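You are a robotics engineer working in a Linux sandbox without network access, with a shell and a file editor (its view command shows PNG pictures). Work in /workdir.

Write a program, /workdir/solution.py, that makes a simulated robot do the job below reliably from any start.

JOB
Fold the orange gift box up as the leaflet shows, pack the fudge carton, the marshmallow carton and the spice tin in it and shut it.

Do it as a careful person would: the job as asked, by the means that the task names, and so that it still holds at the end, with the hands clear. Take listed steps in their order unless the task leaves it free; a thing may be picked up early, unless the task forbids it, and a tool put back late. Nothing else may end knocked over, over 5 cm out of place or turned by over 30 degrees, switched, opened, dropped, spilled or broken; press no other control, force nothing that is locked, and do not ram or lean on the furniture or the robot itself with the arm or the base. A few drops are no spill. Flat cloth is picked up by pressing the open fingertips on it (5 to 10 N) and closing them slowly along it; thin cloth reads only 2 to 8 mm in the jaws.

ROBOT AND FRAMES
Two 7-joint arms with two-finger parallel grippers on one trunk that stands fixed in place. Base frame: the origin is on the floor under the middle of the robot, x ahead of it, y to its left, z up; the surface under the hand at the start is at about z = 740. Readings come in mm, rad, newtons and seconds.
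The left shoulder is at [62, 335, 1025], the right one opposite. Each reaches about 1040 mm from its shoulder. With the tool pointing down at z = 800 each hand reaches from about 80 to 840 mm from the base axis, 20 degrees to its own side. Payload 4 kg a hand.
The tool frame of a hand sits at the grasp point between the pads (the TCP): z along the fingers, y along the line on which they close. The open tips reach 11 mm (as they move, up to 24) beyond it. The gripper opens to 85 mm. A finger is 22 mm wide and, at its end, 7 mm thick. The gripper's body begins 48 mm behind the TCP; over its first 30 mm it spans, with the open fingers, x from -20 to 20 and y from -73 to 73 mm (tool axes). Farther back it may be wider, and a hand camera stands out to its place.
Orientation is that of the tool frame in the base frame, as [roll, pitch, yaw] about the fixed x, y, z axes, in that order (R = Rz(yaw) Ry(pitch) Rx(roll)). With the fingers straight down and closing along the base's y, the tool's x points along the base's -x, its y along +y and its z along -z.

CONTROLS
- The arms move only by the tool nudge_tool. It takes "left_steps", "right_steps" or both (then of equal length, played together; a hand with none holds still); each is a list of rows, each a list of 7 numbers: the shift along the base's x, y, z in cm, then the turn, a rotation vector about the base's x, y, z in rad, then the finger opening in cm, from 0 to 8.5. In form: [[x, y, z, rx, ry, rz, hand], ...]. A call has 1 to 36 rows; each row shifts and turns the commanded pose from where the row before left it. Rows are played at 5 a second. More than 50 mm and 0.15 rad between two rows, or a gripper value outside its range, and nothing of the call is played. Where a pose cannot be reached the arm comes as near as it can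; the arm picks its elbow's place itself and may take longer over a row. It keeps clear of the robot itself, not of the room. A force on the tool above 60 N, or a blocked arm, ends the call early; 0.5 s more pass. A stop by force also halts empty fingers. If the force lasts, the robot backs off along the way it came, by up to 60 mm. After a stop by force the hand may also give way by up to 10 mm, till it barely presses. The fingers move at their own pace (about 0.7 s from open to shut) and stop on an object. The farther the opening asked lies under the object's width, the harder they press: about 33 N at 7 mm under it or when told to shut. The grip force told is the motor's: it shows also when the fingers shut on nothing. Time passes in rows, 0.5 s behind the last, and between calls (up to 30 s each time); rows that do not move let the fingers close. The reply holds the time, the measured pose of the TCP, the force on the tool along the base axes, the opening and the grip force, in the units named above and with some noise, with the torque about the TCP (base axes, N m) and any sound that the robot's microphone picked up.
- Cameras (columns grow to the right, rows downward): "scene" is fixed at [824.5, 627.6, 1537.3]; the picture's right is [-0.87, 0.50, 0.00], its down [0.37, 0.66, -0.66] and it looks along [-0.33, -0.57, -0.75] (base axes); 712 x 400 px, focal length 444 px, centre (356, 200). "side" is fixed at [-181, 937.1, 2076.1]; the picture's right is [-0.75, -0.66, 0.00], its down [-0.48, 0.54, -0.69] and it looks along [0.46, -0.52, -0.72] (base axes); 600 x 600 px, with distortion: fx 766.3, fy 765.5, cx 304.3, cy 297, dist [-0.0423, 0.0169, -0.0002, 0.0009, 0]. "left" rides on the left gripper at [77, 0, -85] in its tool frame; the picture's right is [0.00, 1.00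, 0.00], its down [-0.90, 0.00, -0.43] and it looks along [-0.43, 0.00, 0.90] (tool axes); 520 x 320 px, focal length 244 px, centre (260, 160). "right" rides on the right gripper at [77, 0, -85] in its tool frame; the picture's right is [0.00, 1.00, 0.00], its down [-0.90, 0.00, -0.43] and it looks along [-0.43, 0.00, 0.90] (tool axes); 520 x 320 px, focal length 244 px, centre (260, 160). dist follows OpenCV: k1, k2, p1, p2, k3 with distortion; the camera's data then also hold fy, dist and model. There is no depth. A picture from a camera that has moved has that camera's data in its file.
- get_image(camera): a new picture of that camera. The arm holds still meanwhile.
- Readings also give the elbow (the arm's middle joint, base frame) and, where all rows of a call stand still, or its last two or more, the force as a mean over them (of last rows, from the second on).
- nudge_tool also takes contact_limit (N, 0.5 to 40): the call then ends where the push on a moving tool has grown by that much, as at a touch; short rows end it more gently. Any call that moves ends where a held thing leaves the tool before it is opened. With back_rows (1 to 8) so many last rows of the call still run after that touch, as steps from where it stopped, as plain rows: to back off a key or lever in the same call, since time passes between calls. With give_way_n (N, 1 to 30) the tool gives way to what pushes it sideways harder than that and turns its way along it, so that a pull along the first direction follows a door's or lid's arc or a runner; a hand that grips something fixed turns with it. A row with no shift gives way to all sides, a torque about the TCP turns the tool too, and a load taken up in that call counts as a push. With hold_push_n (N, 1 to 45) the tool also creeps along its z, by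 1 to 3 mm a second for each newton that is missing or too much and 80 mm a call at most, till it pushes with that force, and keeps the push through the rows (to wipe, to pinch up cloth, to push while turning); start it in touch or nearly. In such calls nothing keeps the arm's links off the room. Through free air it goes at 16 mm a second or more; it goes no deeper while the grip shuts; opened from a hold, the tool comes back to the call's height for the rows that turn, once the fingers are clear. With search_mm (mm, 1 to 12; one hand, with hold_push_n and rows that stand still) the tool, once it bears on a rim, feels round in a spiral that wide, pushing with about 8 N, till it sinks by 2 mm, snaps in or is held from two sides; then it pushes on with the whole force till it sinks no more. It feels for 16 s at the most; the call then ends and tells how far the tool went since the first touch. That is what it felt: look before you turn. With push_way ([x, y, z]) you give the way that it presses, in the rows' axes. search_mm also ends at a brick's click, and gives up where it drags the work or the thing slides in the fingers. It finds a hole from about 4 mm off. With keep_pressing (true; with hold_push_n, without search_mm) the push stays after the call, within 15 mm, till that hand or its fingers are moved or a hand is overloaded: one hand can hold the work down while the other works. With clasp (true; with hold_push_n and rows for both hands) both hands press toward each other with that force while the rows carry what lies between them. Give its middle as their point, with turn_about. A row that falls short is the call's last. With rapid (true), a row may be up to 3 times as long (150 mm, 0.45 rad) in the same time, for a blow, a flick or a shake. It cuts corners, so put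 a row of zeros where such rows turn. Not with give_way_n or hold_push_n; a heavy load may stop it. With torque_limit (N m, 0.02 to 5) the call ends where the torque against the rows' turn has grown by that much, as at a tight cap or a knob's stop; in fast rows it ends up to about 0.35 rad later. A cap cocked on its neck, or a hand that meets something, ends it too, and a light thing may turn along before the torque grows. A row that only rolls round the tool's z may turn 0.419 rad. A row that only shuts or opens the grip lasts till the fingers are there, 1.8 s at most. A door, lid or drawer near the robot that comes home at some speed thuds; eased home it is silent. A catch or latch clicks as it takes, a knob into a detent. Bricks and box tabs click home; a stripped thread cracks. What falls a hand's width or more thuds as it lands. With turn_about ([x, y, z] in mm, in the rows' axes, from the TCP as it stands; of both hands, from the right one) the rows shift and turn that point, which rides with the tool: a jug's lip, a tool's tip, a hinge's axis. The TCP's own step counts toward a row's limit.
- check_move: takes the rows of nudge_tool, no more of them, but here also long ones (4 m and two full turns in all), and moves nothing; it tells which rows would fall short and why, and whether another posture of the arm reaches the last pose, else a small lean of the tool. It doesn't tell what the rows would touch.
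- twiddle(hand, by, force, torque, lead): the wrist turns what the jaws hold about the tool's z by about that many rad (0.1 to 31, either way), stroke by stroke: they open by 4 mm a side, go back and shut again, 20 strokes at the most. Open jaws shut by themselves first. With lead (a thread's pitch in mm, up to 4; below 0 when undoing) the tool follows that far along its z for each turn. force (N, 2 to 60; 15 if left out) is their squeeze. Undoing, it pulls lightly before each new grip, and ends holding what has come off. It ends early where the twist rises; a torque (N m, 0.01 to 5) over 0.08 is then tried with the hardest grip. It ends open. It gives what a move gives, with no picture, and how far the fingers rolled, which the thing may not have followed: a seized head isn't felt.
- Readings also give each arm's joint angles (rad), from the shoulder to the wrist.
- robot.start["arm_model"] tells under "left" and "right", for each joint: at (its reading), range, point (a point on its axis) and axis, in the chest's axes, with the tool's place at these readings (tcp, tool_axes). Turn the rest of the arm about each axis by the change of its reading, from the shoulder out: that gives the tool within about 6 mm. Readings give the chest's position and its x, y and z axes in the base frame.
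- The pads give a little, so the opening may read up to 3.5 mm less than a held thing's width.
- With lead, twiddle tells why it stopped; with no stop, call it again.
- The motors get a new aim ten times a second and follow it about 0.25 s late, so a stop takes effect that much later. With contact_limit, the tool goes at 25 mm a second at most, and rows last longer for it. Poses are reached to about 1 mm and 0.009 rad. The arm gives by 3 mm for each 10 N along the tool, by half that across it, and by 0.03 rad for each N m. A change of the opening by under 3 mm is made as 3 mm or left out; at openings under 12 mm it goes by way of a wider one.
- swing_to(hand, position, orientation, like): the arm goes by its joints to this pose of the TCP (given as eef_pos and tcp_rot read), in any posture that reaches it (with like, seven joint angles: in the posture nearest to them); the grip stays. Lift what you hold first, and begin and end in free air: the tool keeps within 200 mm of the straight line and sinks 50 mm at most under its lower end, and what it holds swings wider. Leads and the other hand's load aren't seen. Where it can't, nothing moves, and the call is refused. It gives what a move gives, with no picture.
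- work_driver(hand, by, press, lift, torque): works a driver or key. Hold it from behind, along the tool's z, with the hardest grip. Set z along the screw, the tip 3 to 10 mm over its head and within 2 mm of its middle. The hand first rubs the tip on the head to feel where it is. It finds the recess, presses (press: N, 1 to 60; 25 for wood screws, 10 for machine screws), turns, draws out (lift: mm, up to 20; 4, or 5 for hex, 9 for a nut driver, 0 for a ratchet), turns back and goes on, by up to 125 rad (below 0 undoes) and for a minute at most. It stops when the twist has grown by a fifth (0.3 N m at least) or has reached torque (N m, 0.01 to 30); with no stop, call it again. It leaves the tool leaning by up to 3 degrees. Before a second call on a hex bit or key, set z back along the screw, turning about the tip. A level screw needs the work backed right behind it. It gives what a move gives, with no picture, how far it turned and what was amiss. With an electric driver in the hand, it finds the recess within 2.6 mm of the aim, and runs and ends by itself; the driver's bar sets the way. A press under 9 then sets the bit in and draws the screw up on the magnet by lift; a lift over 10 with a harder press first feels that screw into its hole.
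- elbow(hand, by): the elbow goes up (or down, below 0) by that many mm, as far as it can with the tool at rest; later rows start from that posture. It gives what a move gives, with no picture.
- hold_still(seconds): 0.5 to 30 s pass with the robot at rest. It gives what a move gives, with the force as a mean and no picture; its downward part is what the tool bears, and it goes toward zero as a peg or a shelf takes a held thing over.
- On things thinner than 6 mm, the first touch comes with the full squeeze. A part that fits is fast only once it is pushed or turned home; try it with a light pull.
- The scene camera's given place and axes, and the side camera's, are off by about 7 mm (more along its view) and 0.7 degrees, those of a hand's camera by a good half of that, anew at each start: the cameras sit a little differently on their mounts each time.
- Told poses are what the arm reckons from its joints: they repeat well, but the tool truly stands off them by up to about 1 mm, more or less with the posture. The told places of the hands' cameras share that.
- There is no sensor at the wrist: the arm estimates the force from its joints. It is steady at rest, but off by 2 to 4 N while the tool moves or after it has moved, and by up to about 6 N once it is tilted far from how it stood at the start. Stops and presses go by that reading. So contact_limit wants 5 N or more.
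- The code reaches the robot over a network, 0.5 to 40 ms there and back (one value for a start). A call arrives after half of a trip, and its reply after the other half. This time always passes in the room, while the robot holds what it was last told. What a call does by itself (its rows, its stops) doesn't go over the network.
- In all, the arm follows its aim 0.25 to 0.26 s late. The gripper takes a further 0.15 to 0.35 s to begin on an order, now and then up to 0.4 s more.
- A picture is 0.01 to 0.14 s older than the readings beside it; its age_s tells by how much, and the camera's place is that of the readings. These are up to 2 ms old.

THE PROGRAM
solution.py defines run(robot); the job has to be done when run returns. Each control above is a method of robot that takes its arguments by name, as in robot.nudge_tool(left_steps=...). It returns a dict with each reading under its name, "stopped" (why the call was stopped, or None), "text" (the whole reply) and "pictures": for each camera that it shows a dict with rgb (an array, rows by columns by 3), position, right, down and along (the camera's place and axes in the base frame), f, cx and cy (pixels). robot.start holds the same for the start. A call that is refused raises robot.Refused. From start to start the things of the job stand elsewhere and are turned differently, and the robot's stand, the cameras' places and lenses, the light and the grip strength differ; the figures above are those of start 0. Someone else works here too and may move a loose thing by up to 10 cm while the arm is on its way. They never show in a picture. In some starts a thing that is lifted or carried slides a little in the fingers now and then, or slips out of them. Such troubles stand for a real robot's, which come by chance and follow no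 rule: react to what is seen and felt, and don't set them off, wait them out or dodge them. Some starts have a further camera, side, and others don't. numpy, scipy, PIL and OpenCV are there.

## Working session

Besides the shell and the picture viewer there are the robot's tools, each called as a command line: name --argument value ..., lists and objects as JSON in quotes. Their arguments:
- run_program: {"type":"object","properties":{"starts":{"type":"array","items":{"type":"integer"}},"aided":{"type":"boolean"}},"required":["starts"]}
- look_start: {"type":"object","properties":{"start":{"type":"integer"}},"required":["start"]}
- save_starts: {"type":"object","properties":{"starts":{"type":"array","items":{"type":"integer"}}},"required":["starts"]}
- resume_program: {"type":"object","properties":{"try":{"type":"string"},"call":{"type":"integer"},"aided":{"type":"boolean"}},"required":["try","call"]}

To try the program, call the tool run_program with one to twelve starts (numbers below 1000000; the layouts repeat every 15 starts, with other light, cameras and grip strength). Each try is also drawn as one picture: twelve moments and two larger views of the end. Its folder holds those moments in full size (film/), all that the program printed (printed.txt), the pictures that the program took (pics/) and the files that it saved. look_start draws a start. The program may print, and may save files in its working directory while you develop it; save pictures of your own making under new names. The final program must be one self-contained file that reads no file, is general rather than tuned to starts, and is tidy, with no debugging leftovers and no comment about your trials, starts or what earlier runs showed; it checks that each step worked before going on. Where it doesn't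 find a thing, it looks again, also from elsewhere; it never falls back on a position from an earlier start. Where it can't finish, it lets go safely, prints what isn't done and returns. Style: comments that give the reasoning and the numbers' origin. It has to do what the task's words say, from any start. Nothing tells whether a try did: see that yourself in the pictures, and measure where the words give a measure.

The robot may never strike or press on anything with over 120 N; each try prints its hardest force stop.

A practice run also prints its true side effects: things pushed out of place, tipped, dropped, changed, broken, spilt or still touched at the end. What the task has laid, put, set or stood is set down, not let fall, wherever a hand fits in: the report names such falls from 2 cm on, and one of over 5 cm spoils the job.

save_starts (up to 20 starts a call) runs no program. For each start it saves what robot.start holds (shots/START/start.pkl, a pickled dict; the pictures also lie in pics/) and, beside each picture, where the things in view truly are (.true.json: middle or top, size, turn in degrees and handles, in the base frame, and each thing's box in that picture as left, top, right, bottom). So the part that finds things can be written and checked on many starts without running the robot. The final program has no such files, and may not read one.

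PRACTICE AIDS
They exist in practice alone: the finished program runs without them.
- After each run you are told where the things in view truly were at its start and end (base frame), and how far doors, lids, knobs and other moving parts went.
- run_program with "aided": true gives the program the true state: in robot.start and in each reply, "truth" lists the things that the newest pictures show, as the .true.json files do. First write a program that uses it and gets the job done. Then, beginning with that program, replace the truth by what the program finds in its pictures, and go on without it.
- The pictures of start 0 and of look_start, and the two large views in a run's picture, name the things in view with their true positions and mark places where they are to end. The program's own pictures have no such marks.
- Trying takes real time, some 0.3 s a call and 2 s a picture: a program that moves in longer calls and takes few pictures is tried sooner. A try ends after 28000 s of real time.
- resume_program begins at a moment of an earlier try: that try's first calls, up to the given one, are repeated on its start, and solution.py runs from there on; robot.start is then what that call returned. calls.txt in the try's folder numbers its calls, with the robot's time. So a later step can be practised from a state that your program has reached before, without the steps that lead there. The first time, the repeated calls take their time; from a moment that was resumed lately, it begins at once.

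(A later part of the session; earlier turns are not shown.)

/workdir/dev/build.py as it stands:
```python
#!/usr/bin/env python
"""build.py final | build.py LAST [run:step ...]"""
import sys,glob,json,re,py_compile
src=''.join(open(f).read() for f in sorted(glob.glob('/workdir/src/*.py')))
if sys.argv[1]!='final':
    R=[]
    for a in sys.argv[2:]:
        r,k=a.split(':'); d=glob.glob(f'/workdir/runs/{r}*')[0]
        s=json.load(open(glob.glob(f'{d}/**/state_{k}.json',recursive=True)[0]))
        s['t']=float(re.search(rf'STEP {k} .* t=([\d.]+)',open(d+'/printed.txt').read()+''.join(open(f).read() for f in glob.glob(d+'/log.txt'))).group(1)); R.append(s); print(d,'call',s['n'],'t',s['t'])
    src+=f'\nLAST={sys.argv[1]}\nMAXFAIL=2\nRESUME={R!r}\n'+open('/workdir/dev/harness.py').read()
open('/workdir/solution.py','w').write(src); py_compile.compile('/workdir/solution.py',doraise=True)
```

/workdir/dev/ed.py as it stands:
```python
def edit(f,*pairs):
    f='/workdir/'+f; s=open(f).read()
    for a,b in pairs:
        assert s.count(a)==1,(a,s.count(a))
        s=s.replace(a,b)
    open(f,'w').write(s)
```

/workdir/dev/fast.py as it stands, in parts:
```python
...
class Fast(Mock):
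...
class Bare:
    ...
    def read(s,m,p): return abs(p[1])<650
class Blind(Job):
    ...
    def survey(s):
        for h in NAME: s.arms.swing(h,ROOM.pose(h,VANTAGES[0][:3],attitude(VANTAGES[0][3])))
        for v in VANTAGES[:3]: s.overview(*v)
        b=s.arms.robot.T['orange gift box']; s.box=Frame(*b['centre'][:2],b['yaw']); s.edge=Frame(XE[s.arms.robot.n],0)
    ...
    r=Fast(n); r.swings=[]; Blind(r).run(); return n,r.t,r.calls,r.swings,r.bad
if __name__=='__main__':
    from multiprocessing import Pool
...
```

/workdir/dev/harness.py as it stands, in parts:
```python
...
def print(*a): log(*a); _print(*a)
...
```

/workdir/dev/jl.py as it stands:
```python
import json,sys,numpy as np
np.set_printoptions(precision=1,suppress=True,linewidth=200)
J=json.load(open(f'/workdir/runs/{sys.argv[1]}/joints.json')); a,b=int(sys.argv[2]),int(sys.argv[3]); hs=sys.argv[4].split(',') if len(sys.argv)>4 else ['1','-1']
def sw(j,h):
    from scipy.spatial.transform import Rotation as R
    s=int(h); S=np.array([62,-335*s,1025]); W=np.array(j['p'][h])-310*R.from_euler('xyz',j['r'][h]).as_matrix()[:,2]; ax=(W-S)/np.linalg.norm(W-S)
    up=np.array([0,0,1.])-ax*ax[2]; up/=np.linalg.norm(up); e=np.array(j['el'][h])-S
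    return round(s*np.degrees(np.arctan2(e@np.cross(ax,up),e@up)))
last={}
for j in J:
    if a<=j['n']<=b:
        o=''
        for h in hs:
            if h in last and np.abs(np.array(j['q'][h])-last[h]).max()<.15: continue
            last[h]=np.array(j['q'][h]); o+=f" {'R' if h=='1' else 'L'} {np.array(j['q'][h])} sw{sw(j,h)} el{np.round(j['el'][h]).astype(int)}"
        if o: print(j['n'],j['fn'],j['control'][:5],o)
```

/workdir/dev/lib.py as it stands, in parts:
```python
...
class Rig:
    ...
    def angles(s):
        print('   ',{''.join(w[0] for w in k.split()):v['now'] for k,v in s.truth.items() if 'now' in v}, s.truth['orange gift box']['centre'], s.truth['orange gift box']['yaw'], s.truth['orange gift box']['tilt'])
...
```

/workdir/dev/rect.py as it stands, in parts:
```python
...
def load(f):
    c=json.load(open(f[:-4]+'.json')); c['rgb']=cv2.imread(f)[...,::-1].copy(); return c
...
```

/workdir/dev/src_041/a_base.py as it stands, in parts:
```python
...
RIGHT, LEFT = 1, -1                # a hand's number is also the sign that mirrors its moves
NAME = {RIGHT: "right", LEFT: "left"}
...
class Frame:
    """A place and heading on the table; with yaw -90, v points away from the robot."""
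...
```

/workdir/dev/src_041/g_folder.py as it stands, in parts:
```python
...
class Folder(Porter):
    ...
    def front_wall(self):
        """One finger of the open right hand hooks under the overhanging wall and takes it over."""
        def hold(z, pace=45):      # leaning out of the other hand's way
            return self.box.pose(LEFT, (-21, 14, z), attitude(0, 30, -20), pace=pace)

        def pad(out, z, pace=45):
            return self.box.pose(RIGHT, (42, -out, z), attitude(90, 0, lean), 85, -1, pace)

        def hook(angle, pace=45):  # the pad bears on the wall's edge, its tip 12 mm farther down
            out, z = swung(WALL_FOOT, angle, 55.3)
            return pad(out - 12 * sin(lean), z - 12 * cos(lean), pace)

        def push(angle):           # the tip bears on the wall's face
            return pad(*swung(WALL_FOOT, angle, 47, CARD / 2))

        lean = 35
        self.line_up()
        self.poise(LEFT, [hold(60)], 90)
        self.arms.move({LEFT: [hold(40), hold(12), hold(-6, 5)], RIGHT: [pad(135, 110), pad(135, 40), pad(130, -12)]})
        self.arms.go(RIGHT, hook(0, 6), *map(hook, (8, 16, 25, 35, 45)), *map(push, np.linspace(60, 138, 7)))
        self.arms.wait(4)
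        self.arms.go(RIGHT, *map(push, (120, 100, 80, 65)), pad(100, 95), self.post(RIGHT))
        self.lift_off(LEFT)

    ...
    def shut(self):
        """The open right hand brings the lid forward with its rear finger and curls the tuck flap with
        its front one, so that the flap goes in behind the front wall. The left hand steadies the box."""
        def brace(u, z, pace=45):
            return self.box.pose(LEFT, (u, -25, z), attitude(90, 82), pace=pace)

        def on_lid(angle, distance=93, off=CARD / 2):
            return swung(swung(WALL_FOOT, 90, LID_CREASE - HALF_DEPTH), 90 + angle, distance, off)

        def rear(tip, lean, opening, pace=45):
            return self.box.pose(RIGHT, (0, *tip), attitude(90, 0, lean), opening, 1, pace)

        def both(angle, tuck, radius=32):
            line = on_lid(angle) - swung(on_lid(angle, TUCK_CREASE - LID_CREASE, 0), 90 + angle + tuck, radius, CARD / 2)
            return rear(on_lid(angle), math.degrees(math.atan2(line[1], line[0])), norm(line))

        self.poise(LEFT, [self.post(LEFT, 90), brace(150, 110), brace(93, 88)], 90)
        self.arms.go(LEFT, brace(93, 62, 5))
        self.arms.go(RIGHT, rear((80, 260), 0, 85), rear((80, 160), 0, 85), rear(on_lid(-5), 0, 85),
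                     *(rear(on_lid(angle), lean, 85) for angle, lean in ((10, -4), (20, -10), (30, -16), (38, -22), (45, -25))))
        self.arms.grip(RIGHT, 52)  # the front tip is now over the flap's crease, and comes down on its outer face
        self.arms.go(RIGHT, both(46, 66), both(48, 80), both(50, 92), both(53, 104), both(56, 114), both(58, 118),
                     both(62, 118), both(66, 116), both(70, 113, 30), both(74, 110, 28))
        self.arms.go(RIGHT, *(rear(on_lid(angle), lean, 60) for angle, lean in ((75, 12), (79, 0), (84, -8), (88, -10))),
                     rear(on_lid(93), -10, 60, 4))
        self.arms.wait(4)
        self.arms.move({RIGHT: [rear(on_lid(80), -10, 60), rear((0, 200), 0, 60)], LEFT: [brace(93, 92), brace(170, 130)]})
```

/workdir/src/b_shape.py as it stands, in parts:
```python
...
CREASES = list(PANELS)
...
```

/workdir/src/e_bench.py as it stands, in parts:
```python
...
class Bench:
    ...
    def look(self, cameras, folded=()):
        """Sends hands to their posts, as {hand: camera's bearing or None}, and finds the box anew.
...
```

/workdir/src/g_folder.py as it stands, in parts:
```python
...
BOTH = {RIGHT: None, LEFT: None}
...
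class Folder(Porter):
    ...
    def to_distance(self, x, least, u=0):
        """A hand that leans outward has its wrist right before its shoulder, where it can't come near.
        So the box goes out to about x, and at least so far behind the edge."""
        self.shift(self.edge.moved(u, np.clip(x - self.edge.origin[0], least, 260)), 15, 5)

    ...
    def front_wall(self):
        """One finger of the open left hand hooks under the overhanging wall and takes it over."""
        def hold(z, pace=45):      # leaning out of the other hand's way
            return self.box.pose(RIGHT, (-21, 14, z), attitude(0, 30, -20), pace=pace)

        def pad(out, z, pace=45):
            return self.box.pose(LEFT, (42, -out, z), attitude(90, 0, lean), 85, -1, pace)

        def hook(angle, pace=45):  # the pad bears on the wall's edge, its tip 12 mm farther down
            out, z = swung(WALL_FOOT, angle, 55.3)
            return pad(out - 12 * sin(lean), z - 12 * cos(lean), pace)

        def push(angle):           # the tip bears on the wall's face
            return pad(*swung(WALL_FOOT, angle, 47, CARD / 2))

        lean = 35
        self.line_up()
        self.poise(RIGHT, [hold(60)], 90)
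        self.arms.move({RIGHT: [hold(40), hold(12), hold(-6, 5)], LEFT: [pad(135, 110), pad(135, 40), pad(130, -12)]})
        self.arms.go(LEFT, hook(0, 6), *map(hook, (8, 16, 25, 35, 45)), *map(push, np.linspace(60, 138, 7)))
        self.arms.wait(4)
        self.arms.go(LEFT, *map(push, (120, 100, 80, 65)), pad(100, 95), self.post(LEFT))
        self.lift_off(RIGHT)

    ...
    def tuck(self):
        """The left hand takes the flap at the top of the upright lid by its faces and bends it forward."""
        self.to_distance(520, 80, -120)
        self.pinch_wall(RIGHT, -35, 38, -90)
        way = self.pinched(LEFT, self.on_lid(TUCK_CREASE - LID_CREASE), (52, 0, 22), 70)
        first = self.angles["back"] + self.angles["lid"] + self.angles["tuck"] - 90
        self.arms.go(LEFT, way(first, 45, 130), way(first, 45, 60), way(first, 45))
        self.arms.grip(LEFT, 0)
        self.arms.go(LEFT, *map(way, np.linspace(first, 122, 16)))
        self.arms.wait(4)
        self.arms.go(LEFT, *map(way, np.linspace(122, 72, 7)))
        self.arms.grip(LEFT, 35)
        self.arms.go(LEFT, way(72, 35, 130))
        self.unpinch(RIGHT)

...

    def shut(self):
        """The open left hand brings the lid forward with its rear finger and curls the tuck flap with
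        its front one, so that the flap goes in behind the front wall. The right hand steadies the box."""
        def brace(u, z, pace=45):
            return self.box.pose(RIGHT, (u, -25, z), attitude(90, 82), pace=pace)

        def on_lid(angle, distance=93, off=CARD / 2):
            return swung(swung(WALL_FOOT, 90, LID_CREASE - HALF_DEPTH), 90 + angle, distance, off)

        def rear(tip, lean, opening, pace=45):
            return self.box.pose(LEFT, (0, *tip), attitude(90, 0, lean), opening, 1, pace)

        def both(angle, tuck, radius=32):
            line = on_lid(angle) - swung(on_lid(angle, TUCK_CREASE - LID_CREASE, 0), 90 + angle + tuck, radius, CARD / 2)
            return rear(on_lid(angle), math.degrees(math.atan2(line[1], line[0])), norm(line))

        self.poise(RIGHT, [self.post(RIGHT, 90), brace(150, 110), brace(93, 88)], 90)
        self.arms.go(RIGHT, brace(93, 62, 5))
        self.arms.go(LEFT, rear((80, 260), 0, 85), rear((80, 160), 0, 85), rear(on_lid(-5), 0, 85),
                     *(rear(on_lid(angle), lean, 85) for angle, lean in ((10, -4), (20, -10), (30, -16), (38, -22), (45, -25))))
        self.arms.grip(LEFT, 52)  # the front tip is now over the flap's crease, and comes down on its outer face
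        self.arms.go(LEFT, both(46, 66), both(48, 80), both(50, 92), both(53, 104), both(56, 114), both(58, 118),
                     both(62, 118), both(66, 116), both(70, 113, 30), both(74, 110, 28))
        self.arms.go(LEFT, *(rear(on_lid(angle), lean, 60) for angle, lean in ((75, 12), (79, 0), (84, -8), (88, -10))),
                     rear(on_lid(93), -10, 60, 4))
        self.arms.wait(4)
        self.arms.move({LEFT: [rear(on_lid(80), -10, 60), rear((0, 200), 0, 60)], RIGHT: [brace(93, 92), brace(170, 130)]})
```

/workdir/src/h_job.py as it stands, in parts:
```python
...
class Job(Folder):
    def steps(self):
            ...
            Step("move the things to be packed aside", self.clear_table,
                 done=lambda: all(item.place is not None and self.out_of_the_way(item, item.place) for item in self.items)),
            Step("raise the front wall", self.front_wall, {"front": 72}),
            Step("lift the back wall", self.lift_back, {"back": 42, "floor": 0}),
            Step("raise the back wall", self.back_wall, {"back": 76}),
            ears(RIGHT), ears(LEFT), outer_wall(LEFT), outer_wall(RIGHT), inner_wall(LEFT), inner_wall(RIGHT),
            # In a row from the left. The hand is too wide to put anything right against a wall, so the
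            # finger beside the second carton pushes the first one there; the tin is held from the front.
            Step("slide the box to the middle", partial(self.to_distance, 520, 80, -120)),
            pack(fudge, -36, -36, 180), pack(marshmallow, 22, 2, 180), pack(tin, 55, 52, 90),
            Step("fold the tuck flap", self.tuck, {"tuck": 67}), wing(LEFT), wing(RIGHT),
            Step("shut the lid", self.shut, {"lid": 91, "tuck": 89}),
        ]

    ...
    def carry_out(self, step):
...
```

```bash
cd /workdir; python dev/jl.py 047_start53 385 420 2>/dev/null | tail -12; grep -n "shut" runs/047_start53/log.txt | cut -c1-300 | head; python - <<'E'
import pickle
st=pickle.load(open('/workdir/shots/0/start.pkl','rb')); print(st['arm_model']['right']['range'])
E
```

```text
387 take nudge  R [-0.1  1.   0.1  0.8 -0.1  1.4  0.9] sw-3 el[ 405 -363 1263] L [-0.5  0.6 -0.6  1.4 -0.3  1.2  2. ] sw23 el[ 275  459 1363]
389 take nudge  R [-0.1  1.   0.1  0.9 -0.1  1.2  0.9] sw-2 el[ 419 -365 1241]
393 pack nudge  R [ 0.2  0.7 -0.1  1.7  0.1  0.8  1.2] sw5 el[ 317 -284 1355]
396 pack nudge  R [ 0.5  0.8 -0.1  1.2  0.1  1.1  0.9] sw5 el[ 333 -177 1306]
399 set_down nudge  R [ 0.5  0.9 -0.1  1.3  0.1  0.9  0.9] sw6 el[ 358 -162 1270]
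401 pack nudge  R [ 0.5  0.8 -0.1  1.3  0.1  1.1  0.9] sw6 el[ 309 -186 1332]
403 settle nudge  R [-0.2  0.6 -0.5  1.4 -0.4  1.1  1.6] sw16 el[ 286 -391 1375]
406 poise nudge  R [ 0.2  0.7 -0.5  1.4  0.3  1.   2.2] sw19 el[ 335 -280 1339] L [-0.1  0.6  0.1  1.4 -0.7  1.4 -1.2] sw-4 el[ 285  354 1380]
412 tuck nudge  L [-0.2  1.  -0.1  1.3 -1.1  1.4 -0.9] sw6 el[ 404  403 1256]
414 tuck nudge  L [-0.4  1.3 -0.4  1.6 -1.5  1.4  1.9] sw25 el[ 426  508 1131]
416 tuck nudge  L [-0.4  1.  -0.3  1.8 -1.5  1.2  0.9] sw17 el[ 388  477 1244]
418 tuck nudge  L [-0.6  1.  -0.2  1.8 -1.3  1.4  0.9] sw12 el[ 338  538 1262]
122:STEP 17 shut the lid #449 t=922.10 real=1521
124:  #454 shut:1356 TEXT ['right hand out of reach, approached as far as the arm can: row 14 (row 14: joint 6 at its end (1 is at the shoulder); short by 8.0 mm and 0.052 rad)']
125:shut the lid: a pose is out of reach
[[-3.05433, 3.05433], [-2.19911, 2.19911], [-3.05433, 3.05433], [0.03491, 2.53073], [-3.05433, 3.05433], [-2.04204, 2.04204], [-3.05433, 3.05433]]
```

```bash
cd /workdir; cat > dev/opt.py <<'E'
# options for the last steps, kinematics only
import sys,os,re
f=open('/workdir/dev/fast.py').read()
exec(f[:f.index("if __name__")])
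import inspect
G=open('/workdir/src/g_folder.py').read()
def variant(H,u,x,n):
    sh=G[G.index("    def shut(self)"):]
    if H==RIGHT: sh=sh.replace("RIGHT","@@").replace("LEFT","RIGHT").replace("@@","LEFT")
    d={}; exec("class X:\n"+sh,globals(),d)
    r=Fast(n); r.swings=[]; j=Blind(r); j.survey(); j.edge=Frame(300,0); j.box=Frame(x,-u); 
    j.angles.update({k:88 for k in CREASES if k not in('floor','lid','tuck') and k[0]!='wing'}); j.look(BOTH)
    j.to_distance=lambda *a:None
    for st in j.steps()[14:17]: j.carry_out(st)
    d['X'].shut(j)
    out=[]
    for k,v in r.bad.items():
        f=[]
        if v['y']>(555 if k[1]=='r' else 700): f.append(f"y{v['y']:.0f}")
        if v['e']>1: f.append(f"ERR{v['e']:.0f}")
        if v['m']<.25: f.append(f"j{v['j']}lim{v['m']:.2f}")
        if v['j2']<0: f.append('j2flip')
        if v['j6']<0: f.append(f"j6flip{v['j6']:.1f}")
        if f: out.append(f"{k[0]}.{k[1]}:"+','.join(f))
    print(NAME[H],u,x,' '.join(out))
for H,u in ((RIGHT,-50),(RIGHT,-20),(RIGHT,0),(RIGHT,30),(LEFT,-50),(LEFT,-80)):
    for x in (505,540,582): variant(H,u,x,0)
E
python dev/opt.py
```

```text
right -50 505 
right -50 540 shut.r:j6lim0.24
right -50 582 shut.r:ERR44,j6lim0.00
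right -20 505 
right -20 540 
right -20 582 shut.r:j6lim0.09
right 0 505 shut/poise.l:j7lim0.25
right 0 540 
right 0 582 shut.r:j6lim0.16
right 30 505 shut/poise.l:j7lim0.22 shut.l:j7lim0.22 shut.r:j6flip-0.1
right 30 540 shut.r:j6flip-0.1
right 30 582 shut.r:j6lim0.22,j6flip-0.0
left -50 505 shut/poise.r:y601 shut.r:y612 shut.l:j6flip-0.1
left -50 540 shut/poise.r:y608 shut.r:y615 shut.l:j6flip-0.1
left -50 582 shut/poise.r:y603 shut.r:y611 shut.l:j6flip-0.1
left -80 505 shut/poise.r:y600 shut.r:y610 shut.l:j4lim0.20,j6flip-0.2
left -80 540 shut/poise.r:y604 shut.r:y612 shut.l:j6flip-0.2
left -80 582 shut/poise.r:y595 shut.r:y605 shut.l:j6flip-0.2
```

```bash
cd /workdir; python - <<'E'
import sys; sys.path.insert(0,'dev')
from ed import edit
edit('src/h_job.py',("partial(self.to_distance, 520, 80, -120)","partial(self.to_distance, 520, 75)"))
edit('src/g_folder.py',("self.to_distance(520, 80, -120)","self.to_distance(520, 75)"))
G=open('src/g_folder.py').read(); i=G.index("    def shut(self)")
sh=G[i:].replace("RIGHT","@@").replace("LEFT","RIGHT").replace("@@","LEFT").replace("open left hand","open right hand").replace("The right hand steadies","The left hand steadies")
open('src/g_folder.py','w').write(G[:i]+sh); print(sh)
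E
python dev/fast.py | tail -14; python dev/build.py 17
```

```text
    def shut(self):
        """The open right hand brings the lid forward with its rear finger and curls the tuck flap with
        its front one, so that the flap goes in behind the front wall. The left hand steadies the box."""
        def brace(u, z, pace=45):
            return self.box.pose(LEFT, (u, -25, z), attitude(90, 82), pace=pace)

        def on_lid(angle, distance=93, off=CARD / 2):
            return swung(swung(WALL_FOOT, 90, LID_CREASE - HALF_DEPTH), 90 + angle, distance, off)

        def rear(tip, lean, opening, pace=45):
            return self.box.pose(RIGHT, (0, *tip), attitude(90, 0, lean), opening, 1, pace)

        def both(angle, tuck, radius=32):
            line = on_lid(angle) - swung(on_lid(angle, TUCK_CREASE - LID_CREASE, 0), 90 + angle + tuck, radius, CARD / 2)
            return rear(on_lid(angle), math.degrees(math.atan2(line[1], line[0])), norm(line))

        self.poise(LEFT, [self.post(LEFT, 90), brace(150, 110), brace(93, 88)], 90)
        self.arms.go(LEFT, brace(93, 62, 5))
        self.arms.go(RIGHT, rear((80, 260), 0, 85), rear((80, 160), 0, 85), rear(on_lid(-5), 0, 85),
                     *(rear(on_lid(angle), lean, 85) for angle, lean in ((10, -4), (20, -10), (30, -16), (38, -22), (45, -25))))
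        self.arms.grip(RIGHT, 52)  # the front tip is now over the flap's crease, and comes down on its outer face
        self.arms.go(RIGHT, both(46, 66), both(48, 80), both(50, 92), both(53, 104), both(56, 114), both(58, 118),
                     both(62, 118), both(66, 116), both(70, 113, 30), both(74, 110, 28))
        self.arms.go(RIGHT, *(rear(on_lid(angle), lean, 60) for angle, lean in ((75, 12), (79, 0), (84, -8), (88, -10))),
                     rear(on_lid(93), -10, 60, 4))
        self.arms.wait(4)
        self.arms.move({RIGHT: [rear(on_lid(80), -10, 60), rear((0, 200), 0, 60)], LEFT: [brace(93, 92), brace(170, 130)]})

10 t 645 calls 312 14 swings []
11 t 623 calls 295 12 swings []
12 t 618 calls 297 14 swings []
13 t 633 calls 294 14 swings []
14 t 646 calls 305 16 swings []
('lift_back', 'r') 0:j6flip 1:j6flip 2:j6flip 3:j6flip 4:j6flip 5:j6flip 7:j6flip 9:j6flip 10:j6flip 11:j6flip 12:j6flip 13:j6flip 14:j6flip
('back_wall', 'l') 0:ERR2 7:ERR2 10:ERR2 11:ERR2 13:ERR2 14:ERR2
('inner_wall', 'r') 0:y561 1:y562 2:y562 3:y562 4:y562 5:y562 7:y565 9:y562 10:y561 11:y562 12:y562 13:y562 14:y562
('inner_wall', 'l') 0:z911 1:z926 2:z912 3:z925 5:z927 7:z895 9:z910 10:z896 11:z899 13:z904 14:z908
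('look/settle', 'l') 1:j6flip
('front_wall', 'l') 1:j6flip 3:j6flip 4:j6flip 5:j6flip 6:j6flip 8:j6flip 12:j6flip
('outer_wall/to_edge', 'l') 7:j2flip 10:j2flip 11:j2flip
('outer_wall', 'r') 7:j4lim0.08 10:j4lim0.11
('inner_wall/to_distance', 'l') 7:j2flip 10:j2flip 11:j2flip
```

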